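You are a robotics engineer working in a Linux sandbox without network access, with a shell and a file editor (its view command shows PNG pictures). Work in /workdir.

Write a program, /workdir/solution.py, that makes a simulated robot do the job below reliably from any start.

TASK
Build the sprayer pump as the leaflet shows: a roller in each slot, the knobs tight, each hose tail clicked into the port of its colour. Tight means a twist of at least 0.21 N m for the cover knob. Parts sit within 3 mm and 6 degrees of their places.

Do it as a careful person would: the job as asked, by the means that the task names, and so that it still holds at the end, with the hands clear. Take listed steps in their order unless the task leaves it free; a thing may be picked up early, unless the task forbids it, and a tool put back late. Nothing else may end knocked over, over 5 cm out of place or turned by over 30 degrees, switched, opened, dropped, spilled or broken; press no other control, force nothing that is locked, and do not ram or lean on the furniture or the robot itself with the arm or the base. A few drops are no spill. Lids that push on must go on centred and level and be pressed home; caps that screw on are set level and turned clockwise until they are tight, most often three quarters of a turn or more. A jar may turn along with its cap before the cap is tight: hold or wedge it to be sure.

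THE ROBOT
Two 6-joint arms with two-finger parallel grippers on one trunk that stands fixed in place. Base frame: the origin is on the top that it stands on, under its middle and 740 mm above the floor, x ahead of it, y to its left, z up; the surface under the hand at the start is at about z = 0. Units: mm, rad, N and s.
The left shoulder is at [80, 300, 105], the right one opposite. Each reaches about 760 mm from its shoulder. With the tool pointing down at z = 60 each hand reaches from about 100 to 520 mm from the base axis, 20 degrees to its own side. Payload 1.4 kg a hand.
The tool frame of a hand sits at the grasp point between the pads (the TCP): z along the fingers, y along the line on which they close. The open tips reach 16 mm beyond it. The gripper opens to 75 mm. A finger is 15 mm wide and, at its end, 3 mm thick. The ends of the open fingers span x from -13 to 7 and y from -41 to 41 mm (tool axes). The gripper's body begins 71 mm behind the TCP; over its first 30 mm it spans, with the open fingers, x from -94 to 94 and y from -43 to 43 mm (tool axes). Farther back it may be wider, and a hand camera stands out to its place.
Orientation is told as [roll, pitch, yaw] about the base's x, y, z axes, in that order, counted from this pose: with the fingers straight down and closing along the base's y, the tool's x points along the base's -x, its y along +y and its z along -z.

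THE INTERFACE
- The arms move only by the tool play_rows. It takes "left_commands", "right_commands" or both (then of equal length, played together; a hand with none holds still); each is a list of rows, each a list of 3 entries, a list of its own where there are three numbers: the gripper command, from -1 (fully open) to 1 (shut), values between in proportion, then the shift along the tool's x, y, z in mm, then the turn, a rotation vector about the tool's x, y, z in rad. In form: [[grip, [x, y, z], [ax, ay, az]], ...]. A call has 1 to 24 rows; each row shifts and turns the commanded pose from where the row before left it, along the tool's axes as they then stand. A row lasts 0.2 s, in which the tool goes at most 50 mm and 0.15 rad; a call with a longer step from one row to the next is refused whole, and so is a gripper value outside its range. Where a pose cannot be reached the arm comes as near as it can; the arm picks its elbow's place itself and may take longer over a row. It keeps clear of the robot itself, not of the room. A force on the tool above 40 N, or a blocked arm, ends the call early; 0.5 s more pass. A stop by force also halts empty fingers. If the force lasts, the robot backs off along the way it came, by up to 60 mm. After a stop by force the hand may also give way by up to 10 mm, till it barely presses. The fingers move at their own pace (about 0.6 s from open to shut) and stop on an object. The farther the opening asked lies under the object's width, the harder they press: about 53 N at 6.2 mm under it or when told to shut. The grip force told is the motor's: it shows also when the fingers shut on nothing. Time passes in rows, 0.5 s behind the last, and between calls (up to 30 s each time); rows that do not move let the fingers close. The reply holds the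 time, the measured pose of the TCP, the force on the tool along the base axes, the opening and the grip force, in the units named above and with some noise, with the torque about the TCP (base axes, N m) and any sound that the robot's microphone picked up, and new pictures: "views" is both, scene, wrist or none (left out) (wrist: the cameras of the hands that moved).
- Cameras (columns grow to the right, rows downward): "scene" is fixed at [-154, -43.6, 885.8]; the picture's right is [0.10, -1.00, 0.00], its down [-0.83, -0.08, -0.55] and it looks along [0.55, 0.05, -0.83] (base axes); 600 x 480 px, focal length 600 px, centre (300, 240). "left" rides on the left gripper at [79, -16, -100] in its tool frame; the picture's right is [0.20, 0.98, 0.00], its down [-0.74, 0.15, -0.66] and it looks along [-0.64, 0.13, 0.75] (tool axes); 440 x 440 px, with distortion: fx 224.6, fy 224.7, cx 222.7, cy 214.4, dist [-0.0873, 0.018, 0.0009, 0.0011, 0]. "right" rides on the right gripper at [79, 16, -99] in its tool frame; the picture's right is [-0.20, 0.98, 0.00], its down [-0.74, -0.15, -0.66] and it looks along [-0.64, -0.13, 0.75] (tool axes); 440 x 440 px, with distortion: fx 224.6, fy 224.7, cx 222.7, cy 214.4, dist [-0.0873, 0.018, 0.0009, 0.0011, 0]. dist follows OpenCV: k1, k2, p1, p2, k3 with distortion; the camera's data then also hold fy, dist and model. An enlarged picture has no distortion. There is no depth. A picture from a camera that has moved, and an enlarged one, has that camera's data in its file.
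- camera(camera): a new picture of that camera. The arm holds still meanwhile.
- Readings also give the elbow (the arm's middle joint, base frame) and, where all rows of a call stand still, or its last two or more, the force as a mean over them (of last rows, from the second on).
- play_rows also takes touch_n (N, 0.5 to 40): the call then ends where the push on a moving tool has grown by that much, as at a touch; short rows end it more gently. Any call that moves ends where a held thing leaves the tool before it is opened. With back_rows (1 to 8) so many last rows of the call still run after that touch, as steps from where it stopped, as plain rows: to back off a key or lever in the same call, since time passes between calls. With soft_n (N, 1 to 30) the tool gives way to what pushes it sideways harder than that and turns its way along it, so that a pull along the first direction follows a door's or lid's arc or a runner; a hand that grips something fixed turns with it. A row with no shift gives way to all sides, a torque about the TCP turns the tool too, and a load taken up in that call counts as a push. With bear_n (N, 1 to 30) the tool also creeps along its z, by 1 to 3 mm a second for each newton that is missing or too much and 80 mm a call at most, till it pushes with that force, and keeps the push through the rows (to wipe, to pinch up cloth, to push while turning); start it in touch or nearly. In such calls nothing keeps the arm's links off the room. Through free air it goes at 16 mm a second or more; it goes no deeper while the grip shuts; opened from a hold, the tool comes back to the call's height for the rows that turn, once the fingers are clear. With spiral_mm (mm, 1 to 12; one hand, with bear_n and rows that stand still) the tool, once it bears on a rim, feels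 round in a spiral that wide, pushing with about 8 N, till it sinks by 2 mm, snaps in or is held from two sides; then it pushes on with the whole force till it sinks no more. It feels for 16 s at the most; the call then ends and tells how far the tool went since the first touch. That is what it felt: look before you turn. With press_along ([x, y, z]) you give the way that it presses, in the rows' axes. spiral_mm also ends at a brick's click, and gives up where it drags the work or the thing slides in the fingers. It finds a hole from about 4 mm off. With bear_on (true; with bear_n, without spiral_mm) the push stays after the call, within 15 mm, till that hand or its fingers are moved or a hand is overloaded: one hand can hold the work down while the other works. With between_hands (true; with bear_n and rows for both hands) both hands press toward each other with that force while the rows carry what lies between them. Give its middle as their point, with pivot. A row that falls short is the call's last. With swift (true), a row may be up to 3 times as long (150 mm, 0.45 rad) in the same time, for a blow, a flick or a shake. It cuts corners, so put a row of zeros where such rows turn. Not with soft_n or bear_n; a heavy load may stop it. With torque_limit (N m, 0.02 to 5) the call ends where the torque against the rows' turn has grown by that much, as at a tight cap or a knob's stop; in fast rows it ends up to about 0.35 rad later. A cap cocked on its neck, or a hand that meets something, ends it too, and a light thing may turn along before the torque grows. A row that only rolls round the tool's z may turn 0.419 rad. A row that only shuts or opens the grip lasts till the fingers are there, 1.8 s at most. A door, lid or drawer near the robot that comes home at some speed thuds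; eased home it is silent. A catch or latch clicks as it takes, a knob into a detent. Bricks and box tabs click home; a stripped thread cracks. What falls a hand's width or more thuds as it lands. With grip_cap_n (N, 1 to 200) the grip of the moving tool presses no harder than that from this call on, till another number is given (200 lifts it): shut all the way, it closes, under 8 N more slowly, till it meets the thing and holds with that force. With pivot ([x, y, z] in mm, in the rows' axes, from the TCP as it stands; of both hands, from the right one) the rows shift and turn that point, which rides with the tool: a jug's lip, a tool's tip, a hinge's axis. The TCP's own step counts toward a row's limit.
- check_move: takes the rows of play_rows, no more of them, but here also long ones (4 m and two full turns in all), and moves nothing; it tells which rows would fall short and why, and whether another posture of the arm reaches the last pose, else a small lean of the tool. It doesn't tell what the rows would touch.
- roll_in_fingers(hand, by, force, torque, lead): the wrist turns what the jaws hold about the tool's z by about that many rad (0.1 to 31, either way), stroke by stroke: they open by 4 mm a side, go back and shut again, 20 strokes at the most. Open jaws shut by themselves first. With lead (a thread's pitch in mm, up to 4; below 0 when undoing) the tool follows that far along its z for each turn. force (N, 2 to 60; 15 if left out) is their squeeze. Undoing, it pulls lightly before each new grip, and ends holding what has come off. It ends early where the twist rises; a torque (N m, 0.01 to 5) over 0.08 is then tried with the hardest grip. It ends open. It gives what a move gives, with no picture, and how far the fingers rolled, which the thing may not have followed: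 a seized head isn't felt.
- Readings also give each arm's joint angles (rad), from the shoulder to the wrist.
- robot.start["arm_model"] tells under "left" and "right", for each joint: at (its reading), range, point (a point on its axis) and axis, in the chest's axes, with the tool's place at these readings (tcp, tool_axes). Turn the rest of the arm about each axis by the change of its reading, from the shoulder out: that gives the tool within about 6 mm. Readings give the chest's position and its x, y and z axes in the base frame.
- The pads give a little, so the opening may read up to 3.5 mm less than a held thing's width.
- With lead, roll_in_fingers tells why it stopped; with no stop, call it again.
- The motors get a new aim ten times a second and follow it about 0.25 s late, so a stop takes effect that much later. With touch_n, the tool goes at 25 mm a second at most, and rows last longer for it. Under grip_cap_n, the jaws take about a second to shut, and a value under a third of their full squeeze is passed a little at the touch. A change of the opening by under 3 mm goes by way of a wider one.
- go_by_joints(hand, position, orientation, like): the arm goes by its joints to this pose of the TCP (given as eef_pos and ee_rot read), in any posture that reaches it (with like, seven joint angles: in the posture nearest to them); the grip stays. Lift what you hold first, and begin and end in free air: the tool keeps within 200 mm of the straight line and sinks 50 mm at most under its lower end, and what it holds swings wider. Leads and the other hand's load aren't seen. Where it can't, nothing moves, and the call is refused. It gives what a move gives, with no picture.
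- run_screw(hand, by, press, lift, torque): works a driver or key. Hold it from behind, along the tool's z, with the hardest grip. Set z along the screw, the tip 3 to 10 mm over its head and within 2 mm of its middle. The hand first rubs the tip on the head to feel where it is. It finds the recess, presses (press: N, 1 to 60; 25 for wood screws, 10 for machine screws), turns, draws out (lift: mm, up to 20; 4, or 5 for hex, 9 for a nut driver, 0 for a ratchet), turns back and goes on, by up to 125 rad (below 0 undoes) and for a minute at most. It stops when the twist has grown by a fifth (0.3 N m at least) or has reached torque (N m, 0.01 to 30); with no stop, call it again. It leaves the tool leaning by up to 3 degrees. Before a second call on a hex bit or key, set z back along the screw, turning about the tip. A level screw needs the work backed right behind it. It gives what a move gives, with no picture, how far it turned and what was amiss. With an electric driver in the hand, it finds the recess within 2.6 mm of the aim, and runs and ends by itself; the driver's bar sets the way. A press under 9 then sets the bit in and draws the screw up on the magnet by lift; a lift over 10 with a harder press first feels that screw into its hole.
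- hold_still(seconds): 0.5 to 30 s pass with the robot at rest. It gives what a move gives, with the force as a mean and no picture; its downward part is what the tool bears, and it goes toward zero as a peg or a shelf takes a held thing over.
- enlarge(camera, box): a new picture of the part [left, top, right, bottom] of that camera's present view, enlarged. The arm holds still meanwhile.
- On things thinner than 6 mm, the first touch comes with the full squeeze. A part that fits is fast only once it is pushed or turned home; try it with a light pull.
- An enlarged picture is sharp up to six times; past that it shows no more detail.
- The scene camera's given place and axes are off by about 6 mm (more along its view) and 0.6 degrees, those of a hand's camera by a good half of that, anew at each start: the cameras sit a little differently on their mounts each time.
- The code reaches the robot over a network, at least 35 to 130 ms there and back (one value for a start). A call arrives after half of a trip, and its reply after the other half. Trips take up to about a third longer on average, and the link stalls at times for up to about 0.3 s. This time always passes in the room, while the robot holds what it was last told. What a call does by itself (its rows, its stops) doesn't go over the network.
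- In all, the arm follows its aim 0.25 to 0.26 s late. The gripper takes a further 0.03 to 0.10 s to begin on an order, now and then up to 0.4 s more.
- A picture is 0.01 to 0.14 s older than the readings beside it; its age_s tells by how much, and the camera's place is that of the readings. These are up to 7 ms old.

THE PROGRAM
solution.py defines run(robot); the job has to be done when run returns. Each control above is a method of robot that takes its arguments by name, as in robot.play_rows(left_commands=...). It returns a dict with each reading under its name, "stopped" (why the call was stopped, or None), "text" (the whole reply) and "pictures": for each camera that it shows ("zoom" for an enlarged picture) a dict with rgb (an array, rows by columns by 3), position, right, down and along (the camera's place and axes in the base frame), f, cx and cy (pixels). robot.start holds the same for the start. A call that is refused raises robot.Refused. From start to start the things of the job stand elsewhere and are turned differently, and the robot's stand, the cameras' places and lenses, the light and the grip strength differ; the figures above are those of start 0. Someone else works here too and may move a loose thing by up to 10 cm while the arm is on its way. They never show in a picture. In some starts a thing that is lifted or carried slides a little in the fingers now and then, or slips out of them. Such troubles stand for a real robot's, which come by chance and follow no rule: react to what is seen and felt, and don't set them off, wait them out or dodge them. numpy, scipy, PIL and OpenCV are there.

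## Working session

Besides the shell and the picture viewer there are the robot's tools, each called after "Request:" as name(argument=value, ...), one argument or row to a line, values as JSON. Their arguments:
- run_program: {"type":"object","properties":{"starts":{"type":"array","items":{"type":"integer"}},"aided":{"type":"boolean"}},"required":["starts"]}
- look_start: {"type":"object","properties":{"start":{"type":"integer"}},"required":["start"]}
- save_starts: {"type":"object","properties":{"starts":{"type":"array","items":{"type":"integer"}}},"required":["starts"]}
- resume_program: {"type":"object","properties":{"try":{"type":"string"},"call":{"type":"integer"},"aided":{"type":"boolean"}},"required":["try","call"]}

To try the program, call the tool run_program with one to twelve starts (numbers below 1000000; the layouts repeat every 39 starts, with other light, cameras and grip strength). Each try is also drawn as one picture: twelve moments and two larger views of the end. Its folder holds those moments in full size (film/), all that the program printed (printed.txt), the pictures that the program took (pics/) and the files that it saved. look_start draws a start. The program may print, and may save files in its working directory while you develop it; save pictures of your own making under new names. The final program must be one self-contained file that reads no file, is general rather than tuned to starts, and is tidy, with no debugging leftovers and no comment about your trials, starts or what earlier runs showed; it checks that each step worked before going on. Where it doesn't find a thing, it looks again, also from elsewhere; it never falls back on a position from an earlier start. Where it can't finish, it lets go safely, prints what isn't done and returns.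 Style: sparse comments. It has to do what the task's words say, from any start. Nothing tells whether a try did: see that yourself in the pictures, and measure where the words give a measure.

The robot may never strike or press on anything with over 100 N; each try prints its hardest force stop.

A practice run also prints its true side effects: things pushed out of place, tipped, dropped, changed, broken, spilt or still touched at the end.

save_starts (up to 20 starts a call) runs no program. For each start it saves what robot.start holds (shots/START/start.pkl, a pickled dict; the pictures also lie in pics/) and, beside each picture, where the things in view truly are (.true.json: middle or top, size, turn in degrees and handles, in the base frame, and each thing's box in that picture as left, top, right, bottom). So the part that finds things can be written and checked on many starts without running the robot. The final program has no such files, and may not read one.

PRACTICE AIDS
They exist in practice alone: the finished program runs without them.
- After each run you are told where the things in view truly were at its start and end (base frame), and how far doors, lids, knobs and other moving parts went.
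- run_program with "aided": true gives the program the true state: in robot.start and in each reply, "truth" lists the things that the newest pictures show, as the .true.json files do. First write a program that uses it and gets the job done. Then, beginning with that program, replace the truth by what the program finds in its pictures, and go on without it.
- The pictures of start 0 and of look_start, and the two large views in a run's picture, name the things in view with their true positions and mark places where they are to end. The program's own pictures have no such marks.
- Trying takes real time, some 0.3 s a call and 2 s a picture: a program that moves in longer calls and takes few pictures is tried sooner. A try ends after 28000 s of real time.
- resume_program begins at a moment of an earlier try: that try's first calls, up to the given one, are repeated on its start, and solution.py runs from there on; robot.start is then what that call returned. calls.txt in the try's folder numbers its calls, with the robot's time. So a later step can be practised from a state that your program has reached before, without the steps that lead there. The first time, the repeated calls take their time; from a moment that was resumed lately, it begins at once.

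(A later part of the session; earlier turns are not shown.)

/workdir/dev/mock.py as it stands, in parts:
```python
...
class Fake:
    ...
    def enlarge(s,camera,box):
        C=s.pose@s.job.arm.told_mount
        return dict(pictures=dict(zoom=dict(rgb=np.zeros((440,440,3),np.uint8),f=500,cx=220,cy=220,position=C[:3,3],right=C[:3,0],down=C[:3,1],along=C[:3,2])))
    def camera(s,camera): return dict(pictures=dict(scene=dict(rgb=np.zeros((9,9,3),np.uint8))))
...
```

View /workdir/runs/051_start78/film.png

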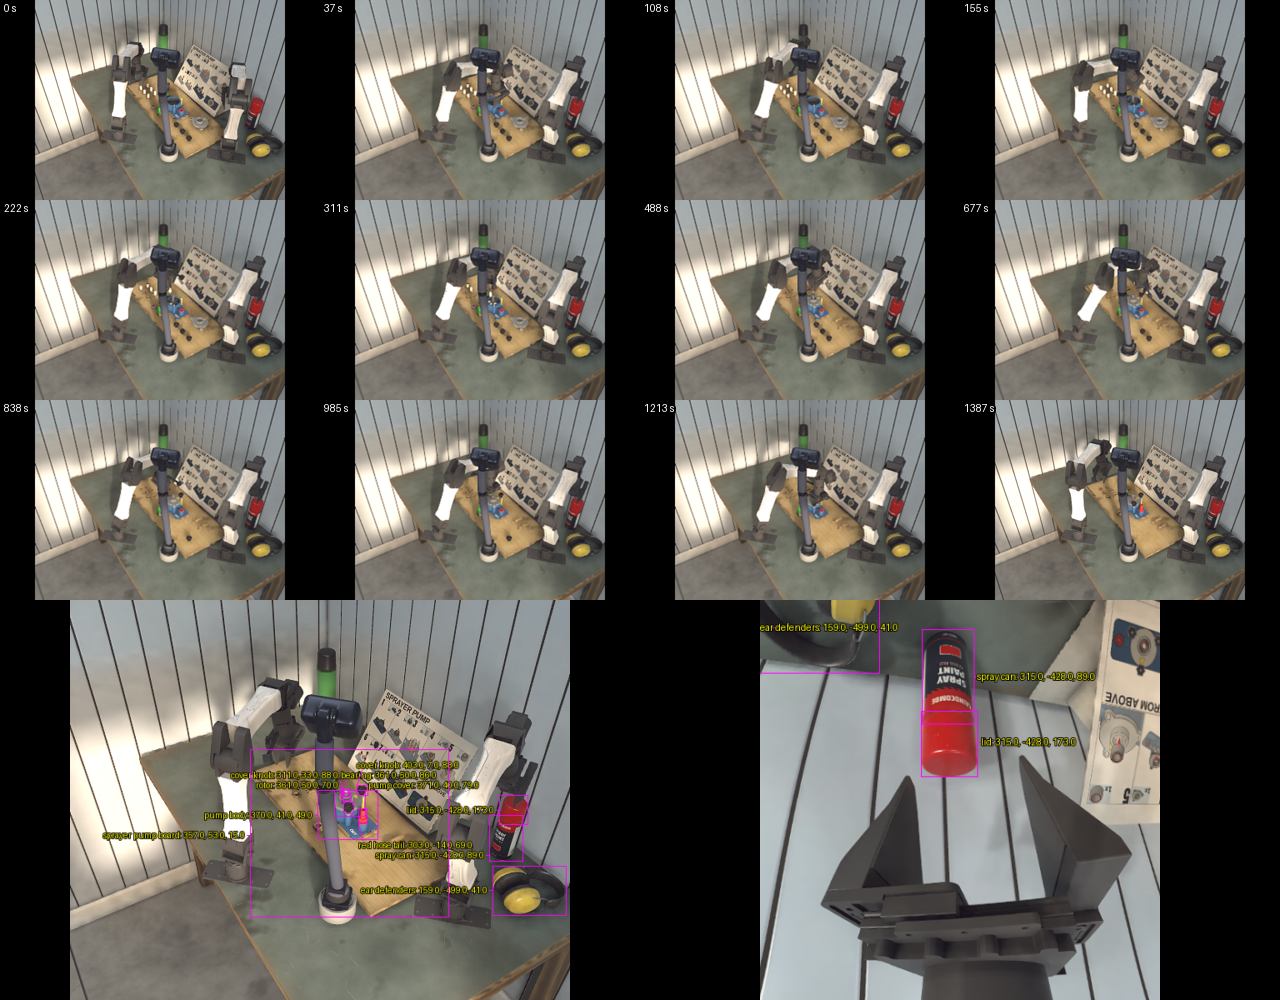

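View /workdir/runs/051_start76/film.png

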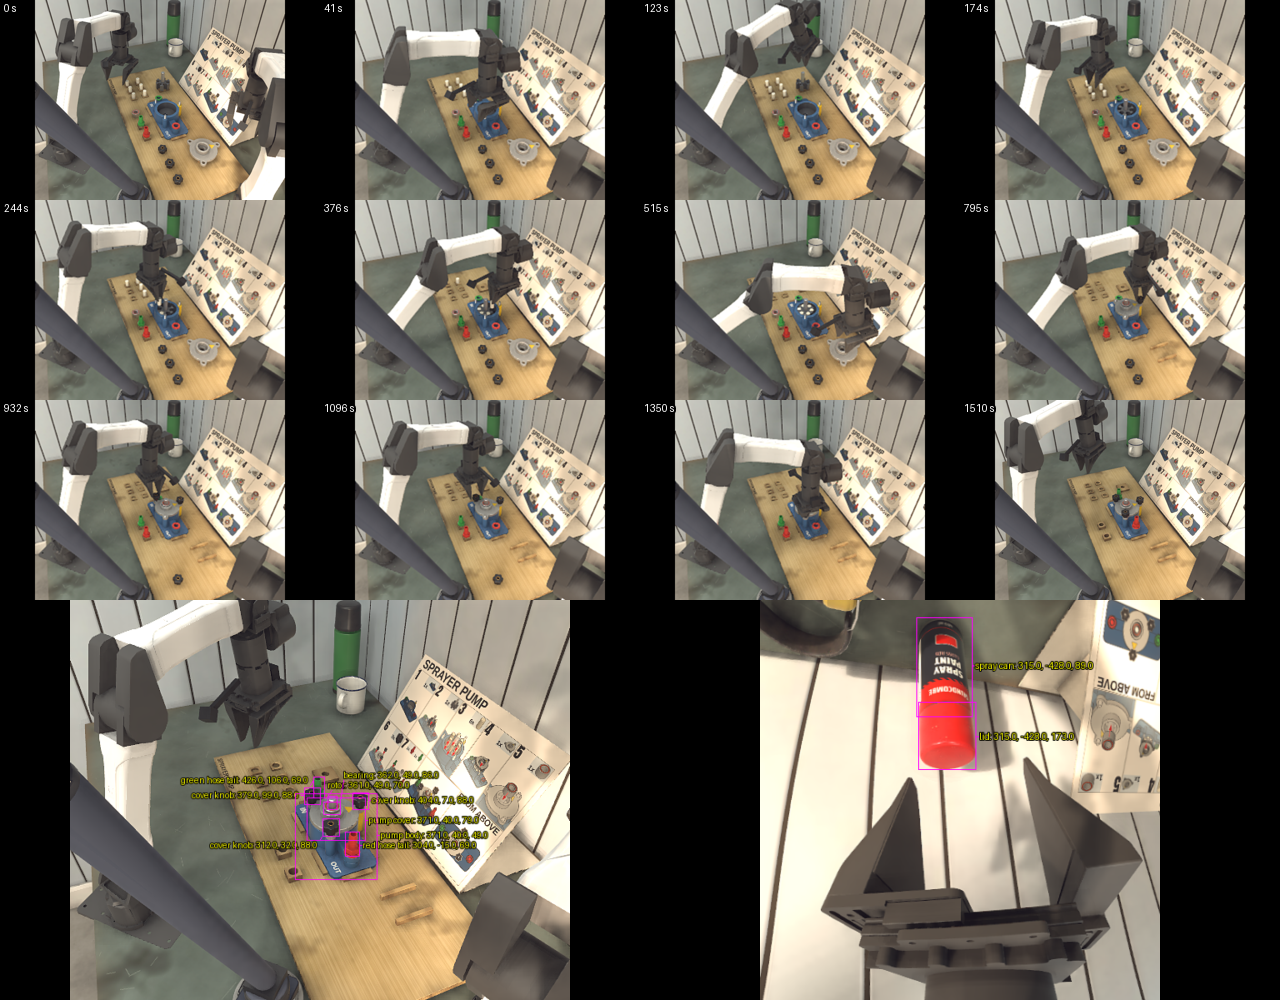

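```bash
cd /workdir && tail -5 runs/051_start78/calls.txt; grep -H "slipped out" runs/*/printed.txt | cut -c1-120; cat src/d_arm.py; sed -n 283,330p src/e_job.py
```

```text
976 1378.4 s play_rows
977 1380.6 s play_rows
978 1382.6 s play_rows
979 1382.7 s enlarge
980 1386.8 s play_rows
runs/025_start2/printed.txt:Stopped: it slipped out of the fingers
runs/028_start11/printed.txt:bearing: it slipped out of the fingers
runs/028_start15/printed.txt:bearing: it slipped out of the fingers
runs/028_start9/printed.txt:cover: it slipped out of the fingers
runs/029_start11/printed.txt:bearing: it slipped out of the fingers
runs/029_start11/printed.txt:bearing: it slipped out of the fingers
runs/029_start5/printed.txt:rotor: it slipped out of the fingers
runs/029_start6/printed.txt:knob 1: it slipped out of the fingers
runs/044_start39/printed.txt:rotor: it slipped out of the fingers
runs/044_start46/printed.txt:bearing: it slipped out of the fingers
runs/044_start46/printed.txt:bearing: it slipped out of the fingers
runs/045_start27/printed.txt:bearing: it slipped out of the fingers
runs/049_start35/printed.txt:rotor: it slipped out of the fingers
runs/049_start36/printed.txt:bearing: it slipped out of the fingers
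runs/050_start73/printed.txt:bearing: it slipped out of the fingers
runs/050_start74/printed.txt:knob 2: it slipped out of the fingers
runs/051_start87/printed.txt:rotor: it slipped out of the fingers
# ---------------------------------------------------------------- arm

BACKLASH = np.array([.0024, .0003, .0003, .001, .0015, .0012])
LEEWAY = .08


def camera_pose(picture):
    axes = np.stack([picture['right'], picture['down'], picture['along']], 1)
    return frame(picture['position'], Rotation.from_matrix(axes).as_matrix())


class Arm:
    """One arm, with a model of where its tool truly is for given joint readings."""

    def __init__(self, robot, hand):
        self.robot, self.hand, self.reply = robot, hand, robot.start
        model, chest = robot.start['arm_model'][hand], np.array(robot.start['chest position'])
        self.used = norm(model['axis'], axis=1) > .5
        self.home, self.limits, self.axes, self.points = (
            np.array(model[key], float)[self.used] for key in ('at', 'range', 'axis', 'point'))
        self.axes /= norm(self.axes, axis=1)[:, None]
        self.points += chest
        self.rest = frame(model['tcp'] + chest, Rotation.from_matrix(np.transpose(model['tool_axes'])).as_matrix())
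        self.lens = {key: robot.start['pictures'][hand][key] for key in ('f', 'cx', 'cy', 'dist')}
        self.size = robot.start['pictures'][hand]['rgb'].shape[0]
        self.told_mount = self.mount = inv(self.told()) @ camera_pose(robot.start['pictures'][hand])
        self.shots = 1
        self.base, self.flange = np.eye(4), np.eye(4)
        self.offsets, self.backlash, self.side = np.zeros(6), np.zeros(6), np.zeros(6)
        self.angles, self.grip = self.home, -1.0
        self.least, self.sound = -np.inf, ''
        self.take_stock(True)

    def read(self, name):
        return self.reply[f'{self.hand}_{name}']

    def told(self):
        return frame(self.read('eef_pos'), Rotation.from_euler('xyz', self.read('ee_rot')).as_matrix() @ DOWNWARD)

    def take_stock(self, stopped):
        """Tracks the motors, and the side of its backlash on which each one lies."""
        angles = np.array(self.read('joint angles'))[self.used]
        self.side, self.angles = np.clip(self.side + (angles - self.angles) / .0025, -1, 1), angles
        self.motors = self.solve(self.told(), angles, self.chain)
        if stopped:
            self.aim, self.goal, self.trim = self.told(), self.joints, self.motors - self.joints
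            self.adrift = True

    def anchor(self):
        """Rows are relative to an aim that a stop leaves unknown; an absolute move on the spot sets it anew."""
        self.take_stock(True)
        with suppress(self.robot.Refused):
            self.reply = self.robot.go_by_joints(hand=self.hand, position=list(self.read('eef_pos')),
                                                 orientation=list(self.read('ee_rot')), like=list(self.read('joint angles')))
            self.take_stock(False)
            self.adrift = False

    def chain(self, joints):
        pose, axes, points = np.eye(4), np.zeros((6, 3)), np.zeros((6, 3))
        for i, angle in enumerate(joints - self.home):
            axes[i], points[i] = pose[:3, :3] @ self.axes[i], moved(pose, self.points[i])
            turn = rot(self.axes[i] * angle)
            pose = pose @ frame(self.points[i] - turn @ self.points[i], turn)
        return pose @ self.rest, axes, points

    def true_chain(self, joints):
        pose, axes, points = self.chain(joints + self.offsets)
        return self.base @ pose @ self.flange, axes @ self.base[:3, :3].T, moved(self.base, points)

    def solve(self, target, joints=None, chain=None):
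        joints = self.goal if joints is None else joints
        for _ in range(30):
            pose, axes, points = (chain or self.true_chain)(joints)
            miss = np.r_[target[:3, 3] - pose[:3, 3], 200 * turn_of(target @ inv(pose))]
            if np.abs(miss).max() < .005:
                return joints
            slopes = np.c_[np.cross(axes, pose[:3, 3] - points), 200 * axes]
            step = np.linalg.solve(slopes @ slopes.T + 4 * np.eye(6), slopes @ miss)
            joints = joints + step * min(1, .4 / np.abs(step).max())
        return np.full(6, np.nan)

    def reach(self, target):
        """The joints for a pose, found from a posture that faces it."""
        joints = self.home.copy()
        pose, axes, _ = self.true_chain(joints)
        joints[0] += axes[0, 2] * wrap(self.bearing(target[:3, 3]) - self.bearing(pose[:3, 3]))
        return self.solve(target, joints)

    def leeway(self, target):
        """How far the pose keeps the joints off their limits, and the elbow off being too straight for fine work."""
        joints = self.reach(target)
        return np.nan_to_num(np.r_[joints - self.limits[:, 0], self.limits[:, 1] - joints, (joints[2] - .4) / 5].min())

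    @property
    def shoulder(self):
        return moved(self.base, self.points[0]) * (1, 1, 0)

    def bearing(self, place):
        away = place - self.shoulder
        return np.arctan2(away[1], away[0])

    def eased(self, target):
        """The pose, leaning outward just as much as the wrist needs."""
        axis = heading(self.bearing(target[:3, 3]) - PI / 2)
        for lean in np.arange(0, 1, .03):
            pose = frame(target[:3, 3], rot(axis * lean) @ target[:3, :3])
            if self.leeway(pose) > LEEWAY:
                return pose
        raise Failure('a place is out of reach')

    @property
    def joints(self):
        return self.motors - self.backlash * self.side

    @property
    def tool(self):
        return self.true_chain(self.joints)[0]

    @property
    def wanted(self):
        return self.true_chain(self.goal)[0]

    @property
    def width(self):
        return self.read('grip_width')

    @property
    def force(self):
        return self.base[:3, :3] @ self.read('force')

    def play(self, path, **options):
        """Runs through joint goals, one a row. False if the robot stopped short."""
        if not np.isfinite(path).all():
            raise Failure('a move is out of reach')
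        for first in range(0, len(path), 24):
            rows, aim = [], self.aim
            for joints in path[first:first + 24]:
                pose = self.chain(joints + self.trim)[0]
                step, aim = twist_of(inv(aim) @ pose), pose
                rows.append([self.grip, step[:3].tolist(), step[3:].tolist()])
            try:
                self.reply = self.robot.play_rows(**{f'{self.hand}_commands': rows}, **options)
            except self.robot.Refused as refusal:
                raise Failure(f'a move was refused: {refusal}')
            self.aim, self.goal = aim, joints
            stopped = bool(self.reply['stopped']) or 'approached as far as' in self.reply['text']
            self.take_stock(stopped)
            self.sound = self.reply['text'].partition('heard:')[2].partition('\n')[0] or self.sound
            if self.width < self.least:
                self.least = -np.inf
                raise Failure('it slipped out of the fingers')
            if stopped:
                return False
        return True

    def sweep(self, *targets):
        """Goes through poses by the joints, starting and ending gently."""
        if self.adrift:
            self.anchor()
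        path = [self.goal]
        for target in targets:
            start, end = path[-1], self.reach(target)
            if not np.isfinite(end).all():
                raise Failure('a place is out of reach')
            poses = [self.chain(joints)[0] for joints in np.linspace(start, end, 7)]
            steps = np.array([twist_of(inv(a) @ b) for a, b in zip(poses, poses[1:])])
            rows = 6 * 1.57 * max(norm(steps[:, :3], axis=1).max() / 40, norm(steps[:, 3:], axis=1).max() / .11)
            path += [start + (end - start) * (1 - np.cos(s)) / 2 for s in np.linspace(0, PI, int(rows) + 2)[1:]]
        self.trim = np.zeros(6)
        return self.play(path + path[-1:])

    def slide(self, target, pace=12.0, **options):
        """Goes straight to a pose, by `pace` mm a row at most."""
        start = self.wanted
        shift, turn = target[:3, 3] - start[:3, 3], turn_of(inv(start) @ target)
        path = [self.goal]
        for s in np.linspace(0, 1, int(max(norm(shift) / pace, norm(turn) / .08)) + 2)[1:]:
            path.append(self.solve(frame(start[:3, 3] + s * shift, start[:3, :3] @ rot(s * turn)), path[-1]))
        return self.play(path[1:], **options)

    def twist(self, point, angle, **options):
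        """Turns the hand about the vertical through a point of the tool."""
        start = self.wanted
        axis, path = frame(moved(start, point)), [self.goal]
        for turn in np.linspace(0, angle, int(abs(angle) / .135) + 2)[1:]:
            path.append(self.solve(axis @ upright(MID, turn) @ inv(axis) @ start, path[-1]))
        return self.play(path[1:], **options)

    def miss(self, point):
        """How far a point of the tool lags behind its goal."""
        return moved(self.wanted, point) - moved(self.tool, point)

    def correct(self, shift, point):
        """Shifts the next moves by the three big joints, whose friction matters least."""
        pose, axes, points = self.true_chain(self.joints)
        slopes = np.cross(axes, moved(pose, point) - points)[:3]
        self.trim = np.clip(self.trim + np.r_[np.linalg.solve(slopes.T, shift), 0, 0, 0], -.06, .06)

    def settle(self, point, within, tries=8):
        """Trims the joints till a point of the tool is near its goal."""
        if norm(turn_of(inv(self.tool) @ self.wanted)) > .015:
            self.trim = np.clip(self.trim + .7 * (self.goal - self.joints), -.06, .06)
            self.play([self.goal])
        miss = np.zeros(3)
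        for _ in range(tries):
            last, miss = miss, self.miss(point)
            if norm(miss * (1, 1, .6)) < within:
                return
            self.correct((.45 if miss @ last < 0 else .8) * miss, point)
            self.play([self.goal])
        if norm(self.miss(point)[:2]) > 5:
            raise Failure('the hand does not get to its place')

    def lower(self, home, point, until, gate, force):
        """Brings a point of the tool straight down till it is `until` above home, or lands. Gives its height."""
        end = moved(home, point)
        aimed = moved(self.wanted, point)[2] - end[2]
        frictions, last, stalls, waits = [2.5, 2.5], np.inf, 0, 0
        while True:
            off, push = moved(self.tool, point) - end, self.force[2] - np.clip(np.median(frictions), 0, 7)
            if gate + 1 < off[2] < gate + 5 and norm(off[:2]) > .7 and waits < 5:
                waits += 1
            else:
                if off[2] > last - .7:
                    stalls += 1
                else:
                    stalls, last = 0, off[2]
                    frictions.append(self.force[2])
                if off[2] < until or stalls > (2 if off[2] < 1.5 else 3) + 4 * (push < force / 2):
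                    return off[2]
                aimed -= min(np.clip((force - push) / 3.5, -1, 2.5), off[2] - until + 1)
            self.correct(.6 * self.miss(point) * (1, 1, 0), point)
            self.play([self.solve(raised(home, aimed))])

    def aim_grip(self, width):
        self.grip, self.least = float(np.clip(1 - width / 37.5, -1, 1)), -np.inf

    def open_to(self, width):
        self.aim_grip(width)
        self.play([self.goal] * 3)

    def clasp(self, width):
        """Shuts the fingers on something that wide, and from then on watches that it stays."""
        self.open_to(0)
        if not width - 4.5 < self.width < width + 2.5:
            raise Failure('the fingers missed it')
        self.least = width - 7

    def look(self, place=None, radius=0, posts=()):
        """An enlarged picture round a place, or the whole view."""
        half, middle = self.size / 2, np.full(2, self.size / 2)
        if place is not None:
            local = moved(inv(self.tool @ self.mount), place)
            ray, lens = local[:2] / max(local[2], 1), self.lens
            bend = 1 + lens['dist'][0] * min(ray @ ray, 2) + lens['dist'][1] * min(ray @ ray, 2) ** 2
            half = int(np.clip(lens['f'] * radius / max(local[2], 1), 37, half))
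            middle = np.clip(lens['f'] * bend * ray + (lens['cx'], lens['cy']), half, self.size - half).round()
        box = [int(edge) for edge in (*(middle - half), *(middle + half))]
        picture = self.robot.enlarge(camera=self.hand, box=box)['pictures']['zoom']
        self.shots += 1
        drift = twist_of(inv(self.told() @ self.told_mount) @ camera_pose(picture)) / self.shots
        self.told_mount = self.told_mount @ frame(drift[:3], drift[3:])
        self.motors = self.solve(camera_pose(picture) @ inv(self.told_mount), self.motors, self.chain)
        tool = self.tool
        return View(picture, tool @ self.mount, [moved(tool, hull) for hull in hand_hulls(self.width)], posts)

    def calibrate(self, sightings):
        """Fits the arm's errors to (motors, backlash sides, true camera pose) sightings."""
        motors, _, camera = sightings[0]
        told = self.chain(motors)[0] @ self.mount @ inv(camera)
        base, rim = inv(upright(told[:3, 3], yaw_of(told))), frame(RIM * UP)
        spread = np.r_[[30] * 3, .01, .01, .2, [.06] * 6, BACKLASH * .5 + .0004, [1] * 3, [.006] * 3]

        def misses(scaled):
            x = scaled * spread
            self.base, self.flange = base @ frame(x[:3], x[3:6]), frame(x[18:21], x[21:])
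            self.offsets, self.backlash = x[6:12], BACKLASH + x[12:18]
            errors = [twist_of(inv(rim) @ self.true_chain(motors - self.backlash * side)[0] @ self.mount @ inv(camera) @ rim)
                      for motors, side, camera in sightings]
            errors = np.array(errors) / np.repeat([.4, .002], 3)
            return np.r_[(errors / (1 + (errors / 4) ** 2) ** .25).ravel(), scaled]

        return misses(least_squares(misses, np.zeros(24), max_nfev=20).x)[:-24].reshape(-1, 6)

        arm.slide(arm.eased(raised(thing.pose @ grasp, part.depth + 8)))
        arm.settle(TIP * UP, 1.2)
        self.locate(thing, 4)
        for _ in range(2):
            arm.slide(thing.pose @ grasp)
            arm.settle(TIP * UP, 1.2)
            self.locate(thing, 4)
            if norm((inv(grasp) @ inv(thing.pose) @ arm.tool)[:3, 3]) < 2:
                break
        self.loose.remove(thing)
        arm.clasp(part.width)
        self.held, self.hold, self.grasp = thing, inv(arm.tool) @ thing.pose, grasp
        arm.slide(raised(arm.tool, 22), pace=8)
        self.check_hold(strictly=True)

    def straddle(self, pose, part):
        """Brings the open fingers down round a part on the pump."""
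        arm = self.arm
        arm.aim_grip(part.width + 16)
        self.travel(arm.eased(raised(pose, part.depth + 15)))
        arm.settle(TIP * UP, 2)
        arm.slide(pose)

    def find_hold(self):
        """Looks how the part lies in the fingers, searching wider if it has slid. True if it is seen."""
        thing, tool = self.held, self.arm.tool
        thing.pose, shape = tool @ self.hold, thing.part.shapes.held
        view, pinch = self.gaze(thing, 12), tool @ frame((TIP - 4) * UP)
        found = fit([(view, shape)], thing.pose, (1.5, 1.5, .02, .05))
        if found.share < .75:
            yaws = np.arange(-2, 3) * .11 if thing.part.period else (0,)
            leaning = [pinch @ frame(MID, (0, lean, 0)) @ inv(pinch) @ thing.pose for lean in (0, -.1, .1, -.25, .25)]
            finds = [find for pose in leaning for drop in range(-4, thing.part.depth + 2, 4)
                     for find in view.search(shape, raised(pose, -drop), 7, yaws)]
            fits = [fit([(view, shape)], pose, (4, 4, .08, .1)) for pose in likeliest(finds, 8)]
            found = max([found] + [other for other in fits if other.share > max(.65, found.share + .15)],
                        key=lambda other: other.count)
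        if found.share > .5:
            thing.pose, self.hold = found.pose, inv(self.arm.tool) @ found.pose
        return found.share > .5

    def check_hold(self, strictly=False):
        if not self.find_hold() and strictly:
            raise Failure('it is not seen in the fingers')
        if self.depth < max(4.5, self.held.part.depth - 10) or lean_of(self.grasp @ self.hold) > .1:
            raise Failure('it has slid in the fingers')

    def follow_pump(self, view, shape, edges):
```

```bash
cd /workdir && cat tmp/sol_dev.py; cat dev/dbg.py; cat build.sh; cat src/a_geom.py src/c_vision.py
```

```text
import sys; sys.path.insert(0,'/workdir/dev')
from dbg import *
def run(robot):
    core.run(Counter(robot))
"""dev hooks: logging, overlays, checkpoints"""
import sys, os, pickle, time, copy, numpy as np, cv2
sys.path.insert(0,'/workdir/dev')
import core; from core import *
np.set_printoptions(suppress=True,precision=2,linewidth=200)
LOG=None; NP=[0]; SAVE=True; QUIET=[False]; JOB=[None]; LAST=[{}]
def say(*a):
    global LOG
    if LOG is None: LOG=open('dbg.txt','a')
    print(*a,file=LOG,flush=True)
class Counter:
    def __init__(s,r): s.r=r; s.n=0; s.start=r.start; s.Refused=r.Refused
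    def __getattr__(s,k):
        f=getattr(s.r,k)
        def g(**kw):
            s.n+=1; r=f(**kw)
            if r.get('truth'): LAST[0]=r
            return r
        return g
def tw(T):
    t=twist_of(T); return '[%.2f %.2f %.2f | %.2f %.2f %.2f]'%(*t[:3],*np.degrees(t[3:]))
def pl(T):
    return '(%.2f %.2f %.2f yaw %.1f lean %.2f %.2f)'%(*T[:3,3],np.degrees(yaw_of(T)),*np.degrees(T[:2,2]))
def overlay(view,items,s=1):
    im=getattr(view,'raw',view.rgb); im=cv2.resize(np.clip(im[...,::-1],0,255).astype(np.uint8),None,fx=s,fy=s,interpolation=cv2.INTER_CUBIC)
    for shape,pose in items:
        rows=view.outline(shape,pose)
        if not len(rows): continue
        u=view.project(moved(pose,rows[:,:3])); u=u[sample(view.free,u[None])[0]>.5] 
        pts,pix,n,_=view.match(shape,pose,3); g=view.project(moved(pose,pts)); g=g[np.abs(((g-pix)*n).sum(1))<1]
        for U,c in((u,(255,0,255)),(g,(0,255,255))):
            for p in U*s-.5: cv2.circle(im,(int(p[0]*8),int(p[1]*8)),6,c,-1,cv2.LINE_AA,3)
    return im
_vi=core.View.__init__
def vi(s,picture,*a,**k):
    _vi(s,picture,*a,**k); s.raw=picture['rgb']; s.pic=picture; s.args=(a,k); NP[0]+=1; s.id=NP[0]; s.items={}
    if SAVE:
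        os.makedirs('v',exist_ok=True); pickle.dump((picture,a,k),open('v/%03d.pkl'%s.id,'wb')); cv2.imwrite('v/%03d.jpg'%s.id,s.raw[...,::-1])
core.View.__init__=vi
_fit=core.fit
def nm(shape): return getattr(shape,'func',shape).__qualname__.split('_shape')[0]
def fit(sights,prior,spread,start=None,reach=2.5):
    f=_fit(sights,prior,spread,start,reach); v,shape=sights[0]
    if SAVE and (f.share>.5 or not QUIET[0]):
        say('  fit v%d'%v.id,nm(shape),pl(f.pose),'d',tw(inv(prior)@f.pose),'share %.2f n %d'%(f.share,f.count))
        for v,shape in sights:
            if not(nm(shape) in v.items and v.items[nm(shape)][2]>f.count*1.1):
                v.items[nm(shape)]=(shape,f.pose,f.count); cv2.imwrite('v/%03d.jpg'%v.id,overlay(v,[x[:2] for x in v.items.values()]),[1,92])
    return f
core.fit=fit
import re
def extra(r): return [l for l in r['text'].split('\n') if not re.match(r'(left|right)_(eef_pos|ee_rot|force|mean force|torque|grip_width|grip_force|joint angles|elbow):|chest|clock|(left|right) joints allow',l)]
_play=core.Arm.play
def play(s,path,**k):
    ok=_play(s,path,**k); G=s.true_chain(s.goal)[0]; T=s.tool
    f=lambda v:' '.join('%5.1f'%x for x in v)
    J=JOB[0]; P=moved(T@J.hold,-J.held.length*UP) if J and J.held and J.arm is s else moved(T,TIP*UP)
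    say('%4d %6.1f n%-2d'%(s.robot.n,s.reply['clock'],len(path)),'foot' if J and J.held else 'tip ',f(P),'lag',f(T[:3,3]-G[:3,3]),'|',f(np.degrees(turn_of(T@inv(G)))),'F',f(s.base[:3,:3]@s.read('force')),'Tz %.2f'%s.read('torque')[2],'s0 %.1f'%s.side[0],'w',s.width,s.read('grip_force'),'' if ok else 'STOP',*extra(s.reply),k or '')
    return ok
core.Arm.play=play
_cal=core.Arm.calibrate
def cal(s,S):
    r=_cal(s,S); say('  cal',len(S),'rms',r.std(0)*np.repeat([.4,.115],3),'off',np.degrees(s.offsets),'back',np.degrees(s.backlash),'flange',tw(s.flange),'pump in base',pl(inv(s.base))); s.S=S; return r
core.Arm.calibrate=cal
def checkpoint(job,name):
    r=job.robot; job.robot=job.arm.robot=None
    pickle.dump((job,r.n,NP[0]),open(f'ck_{name}.pkl','wb')); job.robot=job.arm.robot=r; say('CHECKPOINT',name,'call',r.n); print('ck',name,r.n)
def restore(robot,path):
    job,n,NP[0]=pickle.load(open(path,'rb')); r=Counter(robot); r.n=n
    for t in job.loose+job.fitted+([job.held] if job.held else []): t.part=[p for p in PARTS if p.name==t.part.name][0]
    job.robot=job.arm.robot=r; JOB[0]=job; return job
TP=inv(upright((364.35,45.65,0),np.radians(-135)))
def truth(r,*names):
    for t in r.get('truth',[]) if isinstance(r.get('truth'),list) else r.get('truth',{}).get('things',[]):
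        if any(n in t['name'] for n in names): say('   T',t['name'],moved(TP,t['centre']).round(1),'yaw',round(t['yaw']+135,1),'tilt',t['tilt'],t['foot_top_z'])

def quiet(name):
    f=getattr(core.Job,name)
    def g(*a,**k):
        QUIET[0]=True
        try: return f(*a,**k)
        finally: QUIET[0]=False
    setattr(core.Job,name,g)
quiet('spot')

_ji=core.Job.__init__
def ji(s,r): _ji(s,r); JOB[0]=s
core.Job.__init__=ji
_look=core.Arm.look
def look(s,*a,**k):
    m=s.motors; v=_look(s,*a,**k)
    if VERB[0]: say('     look dq told',1e3*(m-s.motors),'angles',1e3*(s.angles-s.motors))
    return v
core.Arm.look=look; VERB=[0]
def first(job,part): return [t for t in job.loose if t.part is part][0]

_plan=core.Job.plan
def plan(s,thing,seat,*a):
    t=time.process_time(); g,e=_plan(s,thing,seat,*a); T=e@g; b=s.arm.bearing
    say('PLAN',thing.part.name,pl(thing.pose),'->',pl(e),'tilt %.2f'%np.arccos(-g[2,2]),'swing %.2f %.2f'%tuple(wrap(yaw_of(P@g@frame(MID,DOWNWARD))-b(P[:3,3])) for P in(thing.pose,e)),'room %.1f'%clearance(T,thing.part.width+8,s.posts(thing)),'cpu %.1f'%(time.process_time()-t))
    return g,e
core.Job.plan=plan
_ch=core.Job.find_hold
def ch(s):
    f=_ch(s); say('  hold (tool frame) top',s.hold[:3,3],'foot',s.foot,'vs plan',tw(s.grasp@s.hold),'depth %.1f'%-moved(inv(s.hold),TIP*UP)[2],f)
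    T=[t for t in things(LAST[0]) if s.held.part.name in t['name'] and (s.held.part is not COVER or 'knob' not in t['name'])]
    if T:
        c=moved(s.held.pose,(0,13.5,-12.5) if s.held.part is COVER else -s.held.length/2*UP); t=min(T,key=lambda t:norm(moved(TP,t['centre'])-c)); say('  HOLDT est-true',c-moved(TP,t['centre']),'tilt est %.1f true'%np.degrees(lean_of(s.held.pose)),t['tilt'])
    return f
core.Job.find_hold=ch
_lo=core.Job.recognise
def lo(s,thing,*a):
    _sk=core.seek; R=[]
    def sk(*a): R.append(_sk(*a)); return R[-1]
    core.seek=sk
    try: return _lo(s,thing,*a)
    finally: core.seek=_sk; say('  LOC',thing.part.name.split()[-1],*('share %.2f n %d'%(r.share,r.count) for r in R))
core.Job.recognise=lo
def tr(job,*names): truth(job.robot.camera(camera='left'),*names)

def things(r): return r.get('truth',[]) if isinstance(r.get('truth'),list) else r.get('truth',{}).get('things',[])
_cp=core.Job.check_pump
def cp(s):
    f=_cp(s)
    if s.held and LAST[0]:
        c=moved(inv(s.pump)@s.held.pose,-s.held.length/2*UP); T=[moved(TP,t['centre']) for t in things(LAST[0]) if s.held.part.name in t['name'] and (s.held.part is not COVER or 'knob' not in t['name'])]
        if s.held.part is COVER: c=moved(inv(s.pump)@s.held.pose,(0,13.5,-12.5))
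        if T:
            t=min(T,key=lambda t:norm(t-c)); d=c-t; v=s.held.place-moved(s.arm.tool,s.arm.mount[:3,3]); b=np.arctan2(v[1],v[0])
            say('  ERR',s.held.part.name.split()[-1],'ahead %.2f aside %.2f z %.2f'%(d@heading(b),d@heading(b+PI/2),d[2]))
    return f
core.Job.check_pump=cp

_ps=core.Job.plan_strokes
def ps(s,knob,seat):
    t=time.process_time(); g,e,a=_ps(s,knob,seat)
    say('PLAN',knob.part.name,pl(knob.pose),'->',pl(e),'tilt %.2f angle %.2f cpu %.1f'%(np.arccos(-g[2,2]),a,time.process_time()-t)); return g,e,a
core.Job.plan_strokes=ps
_cs=core.Job.inspect
def cs(s,thing,*a):
    _se=core.View.search; R=[]
    def se(v,shape,pose,*a):
        f=_se(v,shape,pose,*a); say('  SEATV',thing.part.name.split()[-1],'v%d'%v.id,'merit %.2f off'%f[0][0],(f[0][1]-pose)[:3,3]); return f
    core.View.search=se
    try: r=_cs(s,thing,*a)
    finally: core.View.search=_se
    say('  SEAT',thing.part.name,r)
    if LAST[0]:
        T=[t for t in things(LAST[0]) if thing.part.name in t['name'] and (thing.part is not COVER or 'knob' not in t['name'])]
        if T:
            t=min(T,key=lambda t:norm((moved(TP,t['centre'])-thing.place)[:2])); say('  SEATT',t['name'],'est seat',pl(s.pump@thing.pose),'true',moved(TP,t['centre']).round(1),round(t['yaw']+135,1),t['tilt'],t['foot_top_z'])
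    return r
core.Job.inspect=cs
_an=core.Arm.anchor
def an(s): _an(s); say('  ANCHOR',s.hand,'refused' if s.adrift else 'ok',tw(inv(s.aim)@s.told()))
core.Arm.anchor=an
NONUDGE=[0]; _nu=core.Job.nudge
def nu(s,roller,offset):
    out=(roller.place-AXLE)*(1,1,0)/SLOT
    if offset@out<=2.5 or NONUDGE[0]: return True
    say('NUDGE %.1f'%(offset@out)); r=_nu(s,roller,offset); say('NUDGED',r); return r
core.Job.nudge=nu
def traced(name):
    f=getattr(core.Job,name)
    def g(s,*a,**k):
        try: r=f(s,*a,**k)
        except Exception as e: say('FAIL',name,repr(e)); raise
        if name!='check_hold' : say('  RET',name,r if np.ndim(r)==0 else '')
        return r
    setattr(core.Job,name,g)
for n in ('lower','regrip','tighten','pick','fetch','insert','fit_knob','fit_tail','check_hold','put_back'): traced(n)
_at=core.Job.attempt
def at(s,name,step):
    say('STEP',name,'call',s.robot.n,'t %.0f'%s.arm.reply['clock'],time.strftime('%H:%M:%S')); return _at(s,name,step)
core.Job.attempt=at
_rc=core.Job.free_hand
def rc(s):
    say('RECOVER'); r=s.robot.camera(camera='scene'); cv2.imwrite('rec_%d.jpg'%s.robot.n,r['pictures']['scene']['rgb'][...,::-1]); truth(r,''); return _rc(s)
core.Job.free_hand=rc
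_sv=core.Job.survey
def sv(s):
    _sv(s); say('SURVEY',[(t.part.name,t.place[:2].round(0).tolist()) for t in s.loose],'missing',[p.name for p in PARTS if s.missing(p)])
core.Job.survey=sv
#!/bin/bash
cd /workdir; cat src/*.py > dev/core.py
"""Builds the sprayer pump with the left arm, guided by its hand camera.

All poses are 4x4 matrices in the pump's frame: z up, x from the green port to
the red one, y from the bore towards the yellow post. Lengths are in mm.
"""
from collections import namedtuple
from contextlib import suppress
from functools import partial

import cv2
import numpy as np
from numpy.linalg import inv, norm
from scipy.optimize import least_squares
from scipy.spatial.transform import Rotation

PI = np.pi
UP = np.array([0.0, 0.0, 1.0])
DOWNWARD = np.diag([-1.0, 1.0, -1.0])


class Failure(Exception):
    pass


# ---------------------------------------------------------------- geometry

def rot(vector):
    return cv2.Rodrigues(np.array(vector, float))[0]


def frame(place=(0, 0, 0), turn=(0, 0, 0)):
    pose = np.eye(4)
    pose[:3, :3] = turn if np.ndim(turn) == 2 else rot(turn)
    pose[:3, 3] = place
    return pose


def upright(place, yaw=0.0):
    return frame(place, UP * yaw)


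def raised(pose, height):
    return frame(UP * height) @ pose


def moved(pose, points):
    return np.asarray(points, float) @ pose[:3, :3].T + pose[:3, 3]


def turn_of(pose):
    return Rotation.from_matrix(pose[:3, :3]).as_rotvec()


def twist_of(pose):
    return np.r_[pose[:3, 3], turn_of(pose)]


def yaw_of(pose):
    return np.arctan2(pose[1, 0], pose[0, 0])


def lean_of(pose):
    return np.arccos(np.clip(pose[2, 2], -1, 1))


def wrap(angle, period=2 * PI):
    return (angle + period / 2) % period - period / 2


def heading(angle):
    return np.stack([np.cos(angle), np.sin(angle), 0 * angle], -1)


def hand_pose(place, yaw, tilt):
    """Fingers down, leaning forward by `tilt`, with the camera trailing."""
    return frame(place, rot(UP * yaw) @ rot([0, -tilt, 0]) @ DOWNWARD)


def distance_to_post(points, eye, post):
    """How near the sight lines from `points` pass an upright cylinder's axis."""
    x, y, _, low, high = post
    rays, start = eye - points, points[:, :2] - (x, y)
    rise = np.maximum(rays[:, 2], 1e-6)
    first, last = np.maximum((low - points[:, 2]) / rise, 0), (high - points[:, 2]) / rise
    nearest = -(start * rays[:, :2]).sum(1) / ((rays[:, :2] ** 2).sum(1) + 1e-9)
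    gap = norm(start + rays[:, :2] * np.clip(nearest, first, last)[:, None], axis=1)
    return np.where(last > first, gap, np.inf)


# ---------------------------------------------------------------- vision

def sample(image, pixels):
    pixels = (pixels - .5).astype(np.float32)
    return cv2.remap(image, pixels[..., 0], pixels[..., 1], cv2.INTER_LINEAR, borderMode=cv2.BORDER_REPLICATE)


class View:
    """An undistorted picture, its camera's pose, and what blocks the sight."""

    def __init__(self, picture, camera, hulls=(), posts=()):
        self.camera, self.posts = camera, list(posts)
        self.focal, self.centre = picture['f'], np.array([picture['cx'], picture['cy']])
        self.rgb = cv2.GaussianBlur(picture['rgb'].astype(np.float32), (0, 0), .8)
        blocked = np.ones(self.rgb.shape[:2], np.uint8)
        blocked[1:-1, 1:-1] = 0
        for hull in hulls:
            cv2.fillConvexPoly(blocked, cv2.convexHull(self.project(hull).astype(np.int32)), 1)
        self.free = 1 - cv2.dilate(blocked, np.ones((7, 7), np.uint8)).astype(np.float32)

    def project(self, points):
        local = moved(inv(self.camera), points)
        return local[..., :2] / np.maximum(local[..., 2:], 1) * self.focal + self.centre

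    def scale(self, pose):
        return self.focal / max(moved(inv(self.camera), pose[:3, 3])[2], 1)

    def outline(self, shape, pose):
        outline = Outline(moved(inv(pose), self.camera[:3, 3]))
        shape(outline)
        rows = outline.rows
        for post in self.posts:
            rows = rows[distance_to_post(moved(pose, rows[:, :3]), self.camera[:3, 3], post) > post[2]]
        return rows

    def match(self, shape, pose, reach):
        """Seeks each visible outline point's edge within `reach` pixels across it."""
        rows = self.outline(shape, pose)
        if len(rows):
            rows = rows[sample(self.free, self.project(moved(pose, rows[:, :3]))[None])[0] > .5]
        if not len(rows):
            return np.zeros((0, 3)), np.zeros((0, 2)), np.zeros((0, 2)), 0
        points = rows[:, :3]
        pixels, ahead, outside = (self.project(moved(pose, points + .1 * step))
                                  for step in (0, rows[:, 3:6], rows[:, 6:9]))
        normals = (ahead - pixels)[:, ::-1] * (1, -1)
        normals *= (np.sign((normals * (outside - pixels)).sum(1)) / (norm(normals, axis=1) + 1e-12))[:, None]
        offsets = np.arange(-reach - 3, reach + 3.01, .5)
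        profile = sample(self.rgb, pixels[:, None] + normals[:, None] * offsets[:, None])
        slope = norm(profile[:, 6:-4] - profile[:, 4:-6], axis=2)
        tint = (np.log(profile + 8) * rows[:, None, 9:12]).sum(2)
        contrast = np.where(rows[:, 9:12].any(1)[:, None], tint[:, :-10] - tint[:, 10:], slope / 10) / rows[:, 12:]
        offsets, mid = offsets[6:-6], slope[:, 1:-1]
        peak = (mid >= slope[:, :-2]) & (mid > slope[:, 2:]) & (contrast[:, 1:-1] > 1)
        merit = peak * np.minimum(contrast[:, 1:-1], 3) * np.sqrt(mid) * np.exp(-(offsets / reach) ** 2)
        best, found = merit.argmax(1), merit.max(1) > 0
        a, b, c = (slope[np.arange(len(best)), best + k] for k in range(3))
        shift = offsets[best] + .25 * np.clip((a - c) / np.minimum(a - 2 * b + c, -1e-6), -1, 1)
        return points[found], (pixels + normals * shift[:, None])[found], normals[found], len(points)

    def search(self, shape, pose, radius, yaws=(0,)):
        """Slides and turns the shape in its own plane; gives (merit, pose), best first."""
        step = max(2.5 / self.scale(pose), radius / 16)
        steps = np.arange(-(radius // step), radius // step + 1) * step
        grid = np.stack(np.meshgrid(steps, steps, [0.0]), -1).reshape(-1, 3)
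        tints = np.log(cv2.GaussianBlur(self.rgb, (0, 0), .4 * step * self.scale(pose)) + 8)
        results = []
        for yaw in yaws:
            turned = pose @ upright(MID, yaw)
            rows = self.outline(shape, turned)
            rows = rows[::1 + len(rows) // 120]
            if len(rows) < 8:
                continue
            shifts = (grid @ pose[:3, :3].T)[:, None]
            inner, outer = (self.project(moved(turned, rows[:, :3] + s * step * rows[:, 6:9]) + shifts) for s in (-1, 1))
            change = sample(tints, inner) - sample(tints, outer)
            contrast = np.where(rows[:, 9:12].any(1), (change * rows[:, 9:12]).sum(2), norm(change, axis=2) / 2)
            free = sample(self.free, (inner + outer) / 2)
            merit = (np.clip(contrast / (2 * rows[:, 12]), -.3, 1) * free).sum(1) / np.maximum(free.sum(1), .6 * len(rows))
            results.append((merit.max(), frame(shifts[merit.argmax(), 0]) @ turned))
        return sorted(results, key=lambda result: -result[0])

    def on_level(self, pixel, height):
        ray = self.camera[:3, :3] @ np.r_[(pixel - self.centre) / self.focal, 1]
        return self.camera[:3, 3] + ray * (height - self.camera[2, 3]) / min(ray[2], -.05)

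    def blobs(self, hue, size, height):
        """Places at a height where a patch of that hue and size stands out, clearest first."""
        small, free = (cv2.resize(image, None, fx=.25, fy=.25, interpolation=cv2.INTER_AREA) for image in (self.rgb, self.free))
        tint = np.log(small + 8) @ np.float32(HUES[hue])
        sigma = size * self.scale(frame(self.on_level(np.array(self.free.shape) / 2, height))) / 4
        inner, outer = (cv2.GaussianBlur(tint * free, (0, 0), s) / (cv2.GaussianBlur(free, (0, 0), s) + 1e-3)
                        for s in (sigma, 2 * sigma))
        strength = (inner - outer) * free
        peaks = np.argwhere((strength == cv2.dilate(strength, np.ones((5, 5)))) & (strength > .02))
        return [self.on_level(4 * peak[::-1] + 2, height) for peak in sorted(peaks, key=lambda p: -strength[tuple(p)])]


Fit = namedtuple('Fit', 'pose share count')


def fit(sights, prior, spread, start=None, reach=2.5):
    """Refines a pose on (view, shape) pairs. `spread` is the prior's (xy, z, lean, yaw)."""
    pose = prior if start is None else start
    stiffness = np.array(spread, float)[[0, 0, 1, 2, 2, 3]] ** -2.0
    for fraction in (1, .7, .45, .25, 0, 0):
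        spans = [max(3, round(fraction * reach * view.scale(pose))) for view, _ in sights]
        matches = [view.match(shape, pose, span) for (view, shape), span in zip(sights, spans)]
        for _ in range(3):
            normal, pull, count = np.diag(stiffness), stiffness * twist_of(inv(prior) @ pose), 0
            for (view, _), (points, pixels, normals, _), span in zip(sights, matches, spans):
                seen = inv(view.camera) @ pose
                local, now = moved(seen, points), view.project(moved(pose, points))
                miss = ((now - pixels) * normals).sum(1)
                push = np.c_[view.focal * normals, -((now - view.centre) * normals).sum(1)] / local[:, 2:] @ seen[:3, :3]
                slopes = np.c_[push, np.cross(points, push)]
                weights = 1 / (1 + (miss / (.3 * span)) ** 2) ** 2 * min(1, (3 / span) ** 2)
                normal += slopes.T @ (slopes * weights[:, None])
                pull += slopes.T @ (weights * miss)
                count += (np.abs(miss) < 1).sum()
            step = -np.linalg.solve(normal, pull)
            pose = pose @ frame(step[:3], step[3:])
    return Fit(pose, count / max(1, sum(match[3] for match in matches)), count)
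```

```bash
cd /workdir && cat > solution.py <<'E'
def run(robot):
    for cam in ('left', 'scene'):
        r = robot.camera(camera=cam)
        t = r.get('truth')
        t = t if isinstance(t, list) else t.get('things', [])
        for x in t:
            if any(k in x['name'] for k in ('knob', 'tail', 'roller')):
                print(cam, x['name'], x['centre'], x.get('tilt'))
    robot.enlarge(camera='scene', box=[200, 130, 380, 274])
E
```

```text
(no output)
```

Request:
resume_program(
  try="051_start78",
  call=980,
  aided=true,
)

```text
start 78: the program ran to its end; ended at 1388 s after 3 calls; force stops 0; side effects: none; picture: runs/052_start78/film.png
truly, at the start (base frame, mm): rotor middle [537.0, 134.0, 60.0], turned -135.0 degrees; roller middle [527.0, 258.0, 30.0], turned -135.0 degrees; roller middle [491.0, 223.0, 30.0], turned -135.0 degrees; roller middle [456.0, 187.0, 30.0], turned -135.0 degrees; roller middle [490.0, 295.0, 30.0], turned -135.0 degrees; roller middle [455.0, 260.0, 30.0], turned -135.0 degrees; roller middle [419.0, 224.0, 30.0], turned -135.0 degrees; pump cover middle [261.0, -140.0, 39.0], turned -135.0 degrees; bearing middle [329.0, 166.0, 24.0], turned -135.0 degrees; cover knob middle [202.0, -4.0, 26.0], turned -135.0 degrees; cover knob middle [158.0, -47.0, 26.0], turned -135.0 degrees; cover knob middle [114.0, -91.0, 26.0], turned -135.0 degrees; green hose tail middle [279.0, 117.0, 43.0], turned -135.0 degrees; lid middle [315.0, -428.0, 173.0], turned -135.0 degrees; spray can middle [315.0, -428.0, 89.0], turned -135.0 degrees; ear defenders middle [159.0, -499.0, 41.0], turned -155.0 degrees
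truly, at the end (base frame, mm): rotor middle [361.0, 50.0, 70.0], turned -136.0 degrees; pump cover middle [370.0, 40.0, 79.0], turned -136.0 degrees; bearing middle [361.0, 50.0, 86.0], turned -144.0 degrees; cover knob middle [403.0, 8.0, 88.0], turned -87.0 degrees; cover knob middle [379.0, 100.0, 88.0], turned -29.0 degrees; cover knob middle [311.0, 33.0, 88.0], turned -31.0 degrees; green hose tail middle [426.0, 107.0, 69.0], turned -136.0 degrees; red hose tail middle [303.0, -14.0, 69.0], turned -135.0 degrees; lid middle [315.0, -428.0, 173.0], turned -135.0 degrees; spray can middle [315.0, -428.0, 89.0], turned -135.0 degrees; ear defenders middle [159.0, -499.0, 41.0], turned -155.0 degrees; pump body middle [370.0, 41.0, 49.0], turned -135.0 degrees; sprayer pump board middle [357.0, 53.0, 15.0], turned -135.0 degrees; pump leaflet middle [557.0, -124.0, 133.0], turned -133.0 degrees
left roller [385.0, 42.0, 50.0] 0
left roller [367.0, 26.0, 50.0] 0
left roller [344.0, 34.0, 50.0] 0
left roller [380.0, 67.0, 50.0] 0
left roller [356.0, 73.0, 50.0] 0
left roller [338.0, 56.0, 50.0] 0
left cover knob [403.0, 8.0, 88.0] 0
left cover knob [379.0, 100.0, 88.0] 0
left cover knob [311.0, 33.0, 88.0] 0
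left green hose tail [426.0, 107.0, 69.0] 0
scene cover knob [403.0, 8.0, 88.0] 0
scene cover knob [379.0, 100.0, 88.0] 0
scene cover knob [311.0, 33.0, 88.0] 0
scene green hose tail [426.0, 107.0, 69.0] 0
scene red hose tail [303.0, -14.0, 69.0] 0
```

```bash
cd /workdir && cp final_049.py solution.py && ls runs | tail -2 && ls runs/052*/pics
```

```text
051_start87
052_start78
1041_left.json
1041_left.png
1042_scene.json
1042_scene.png
1043_zoom.json
1043_zoom.png
```

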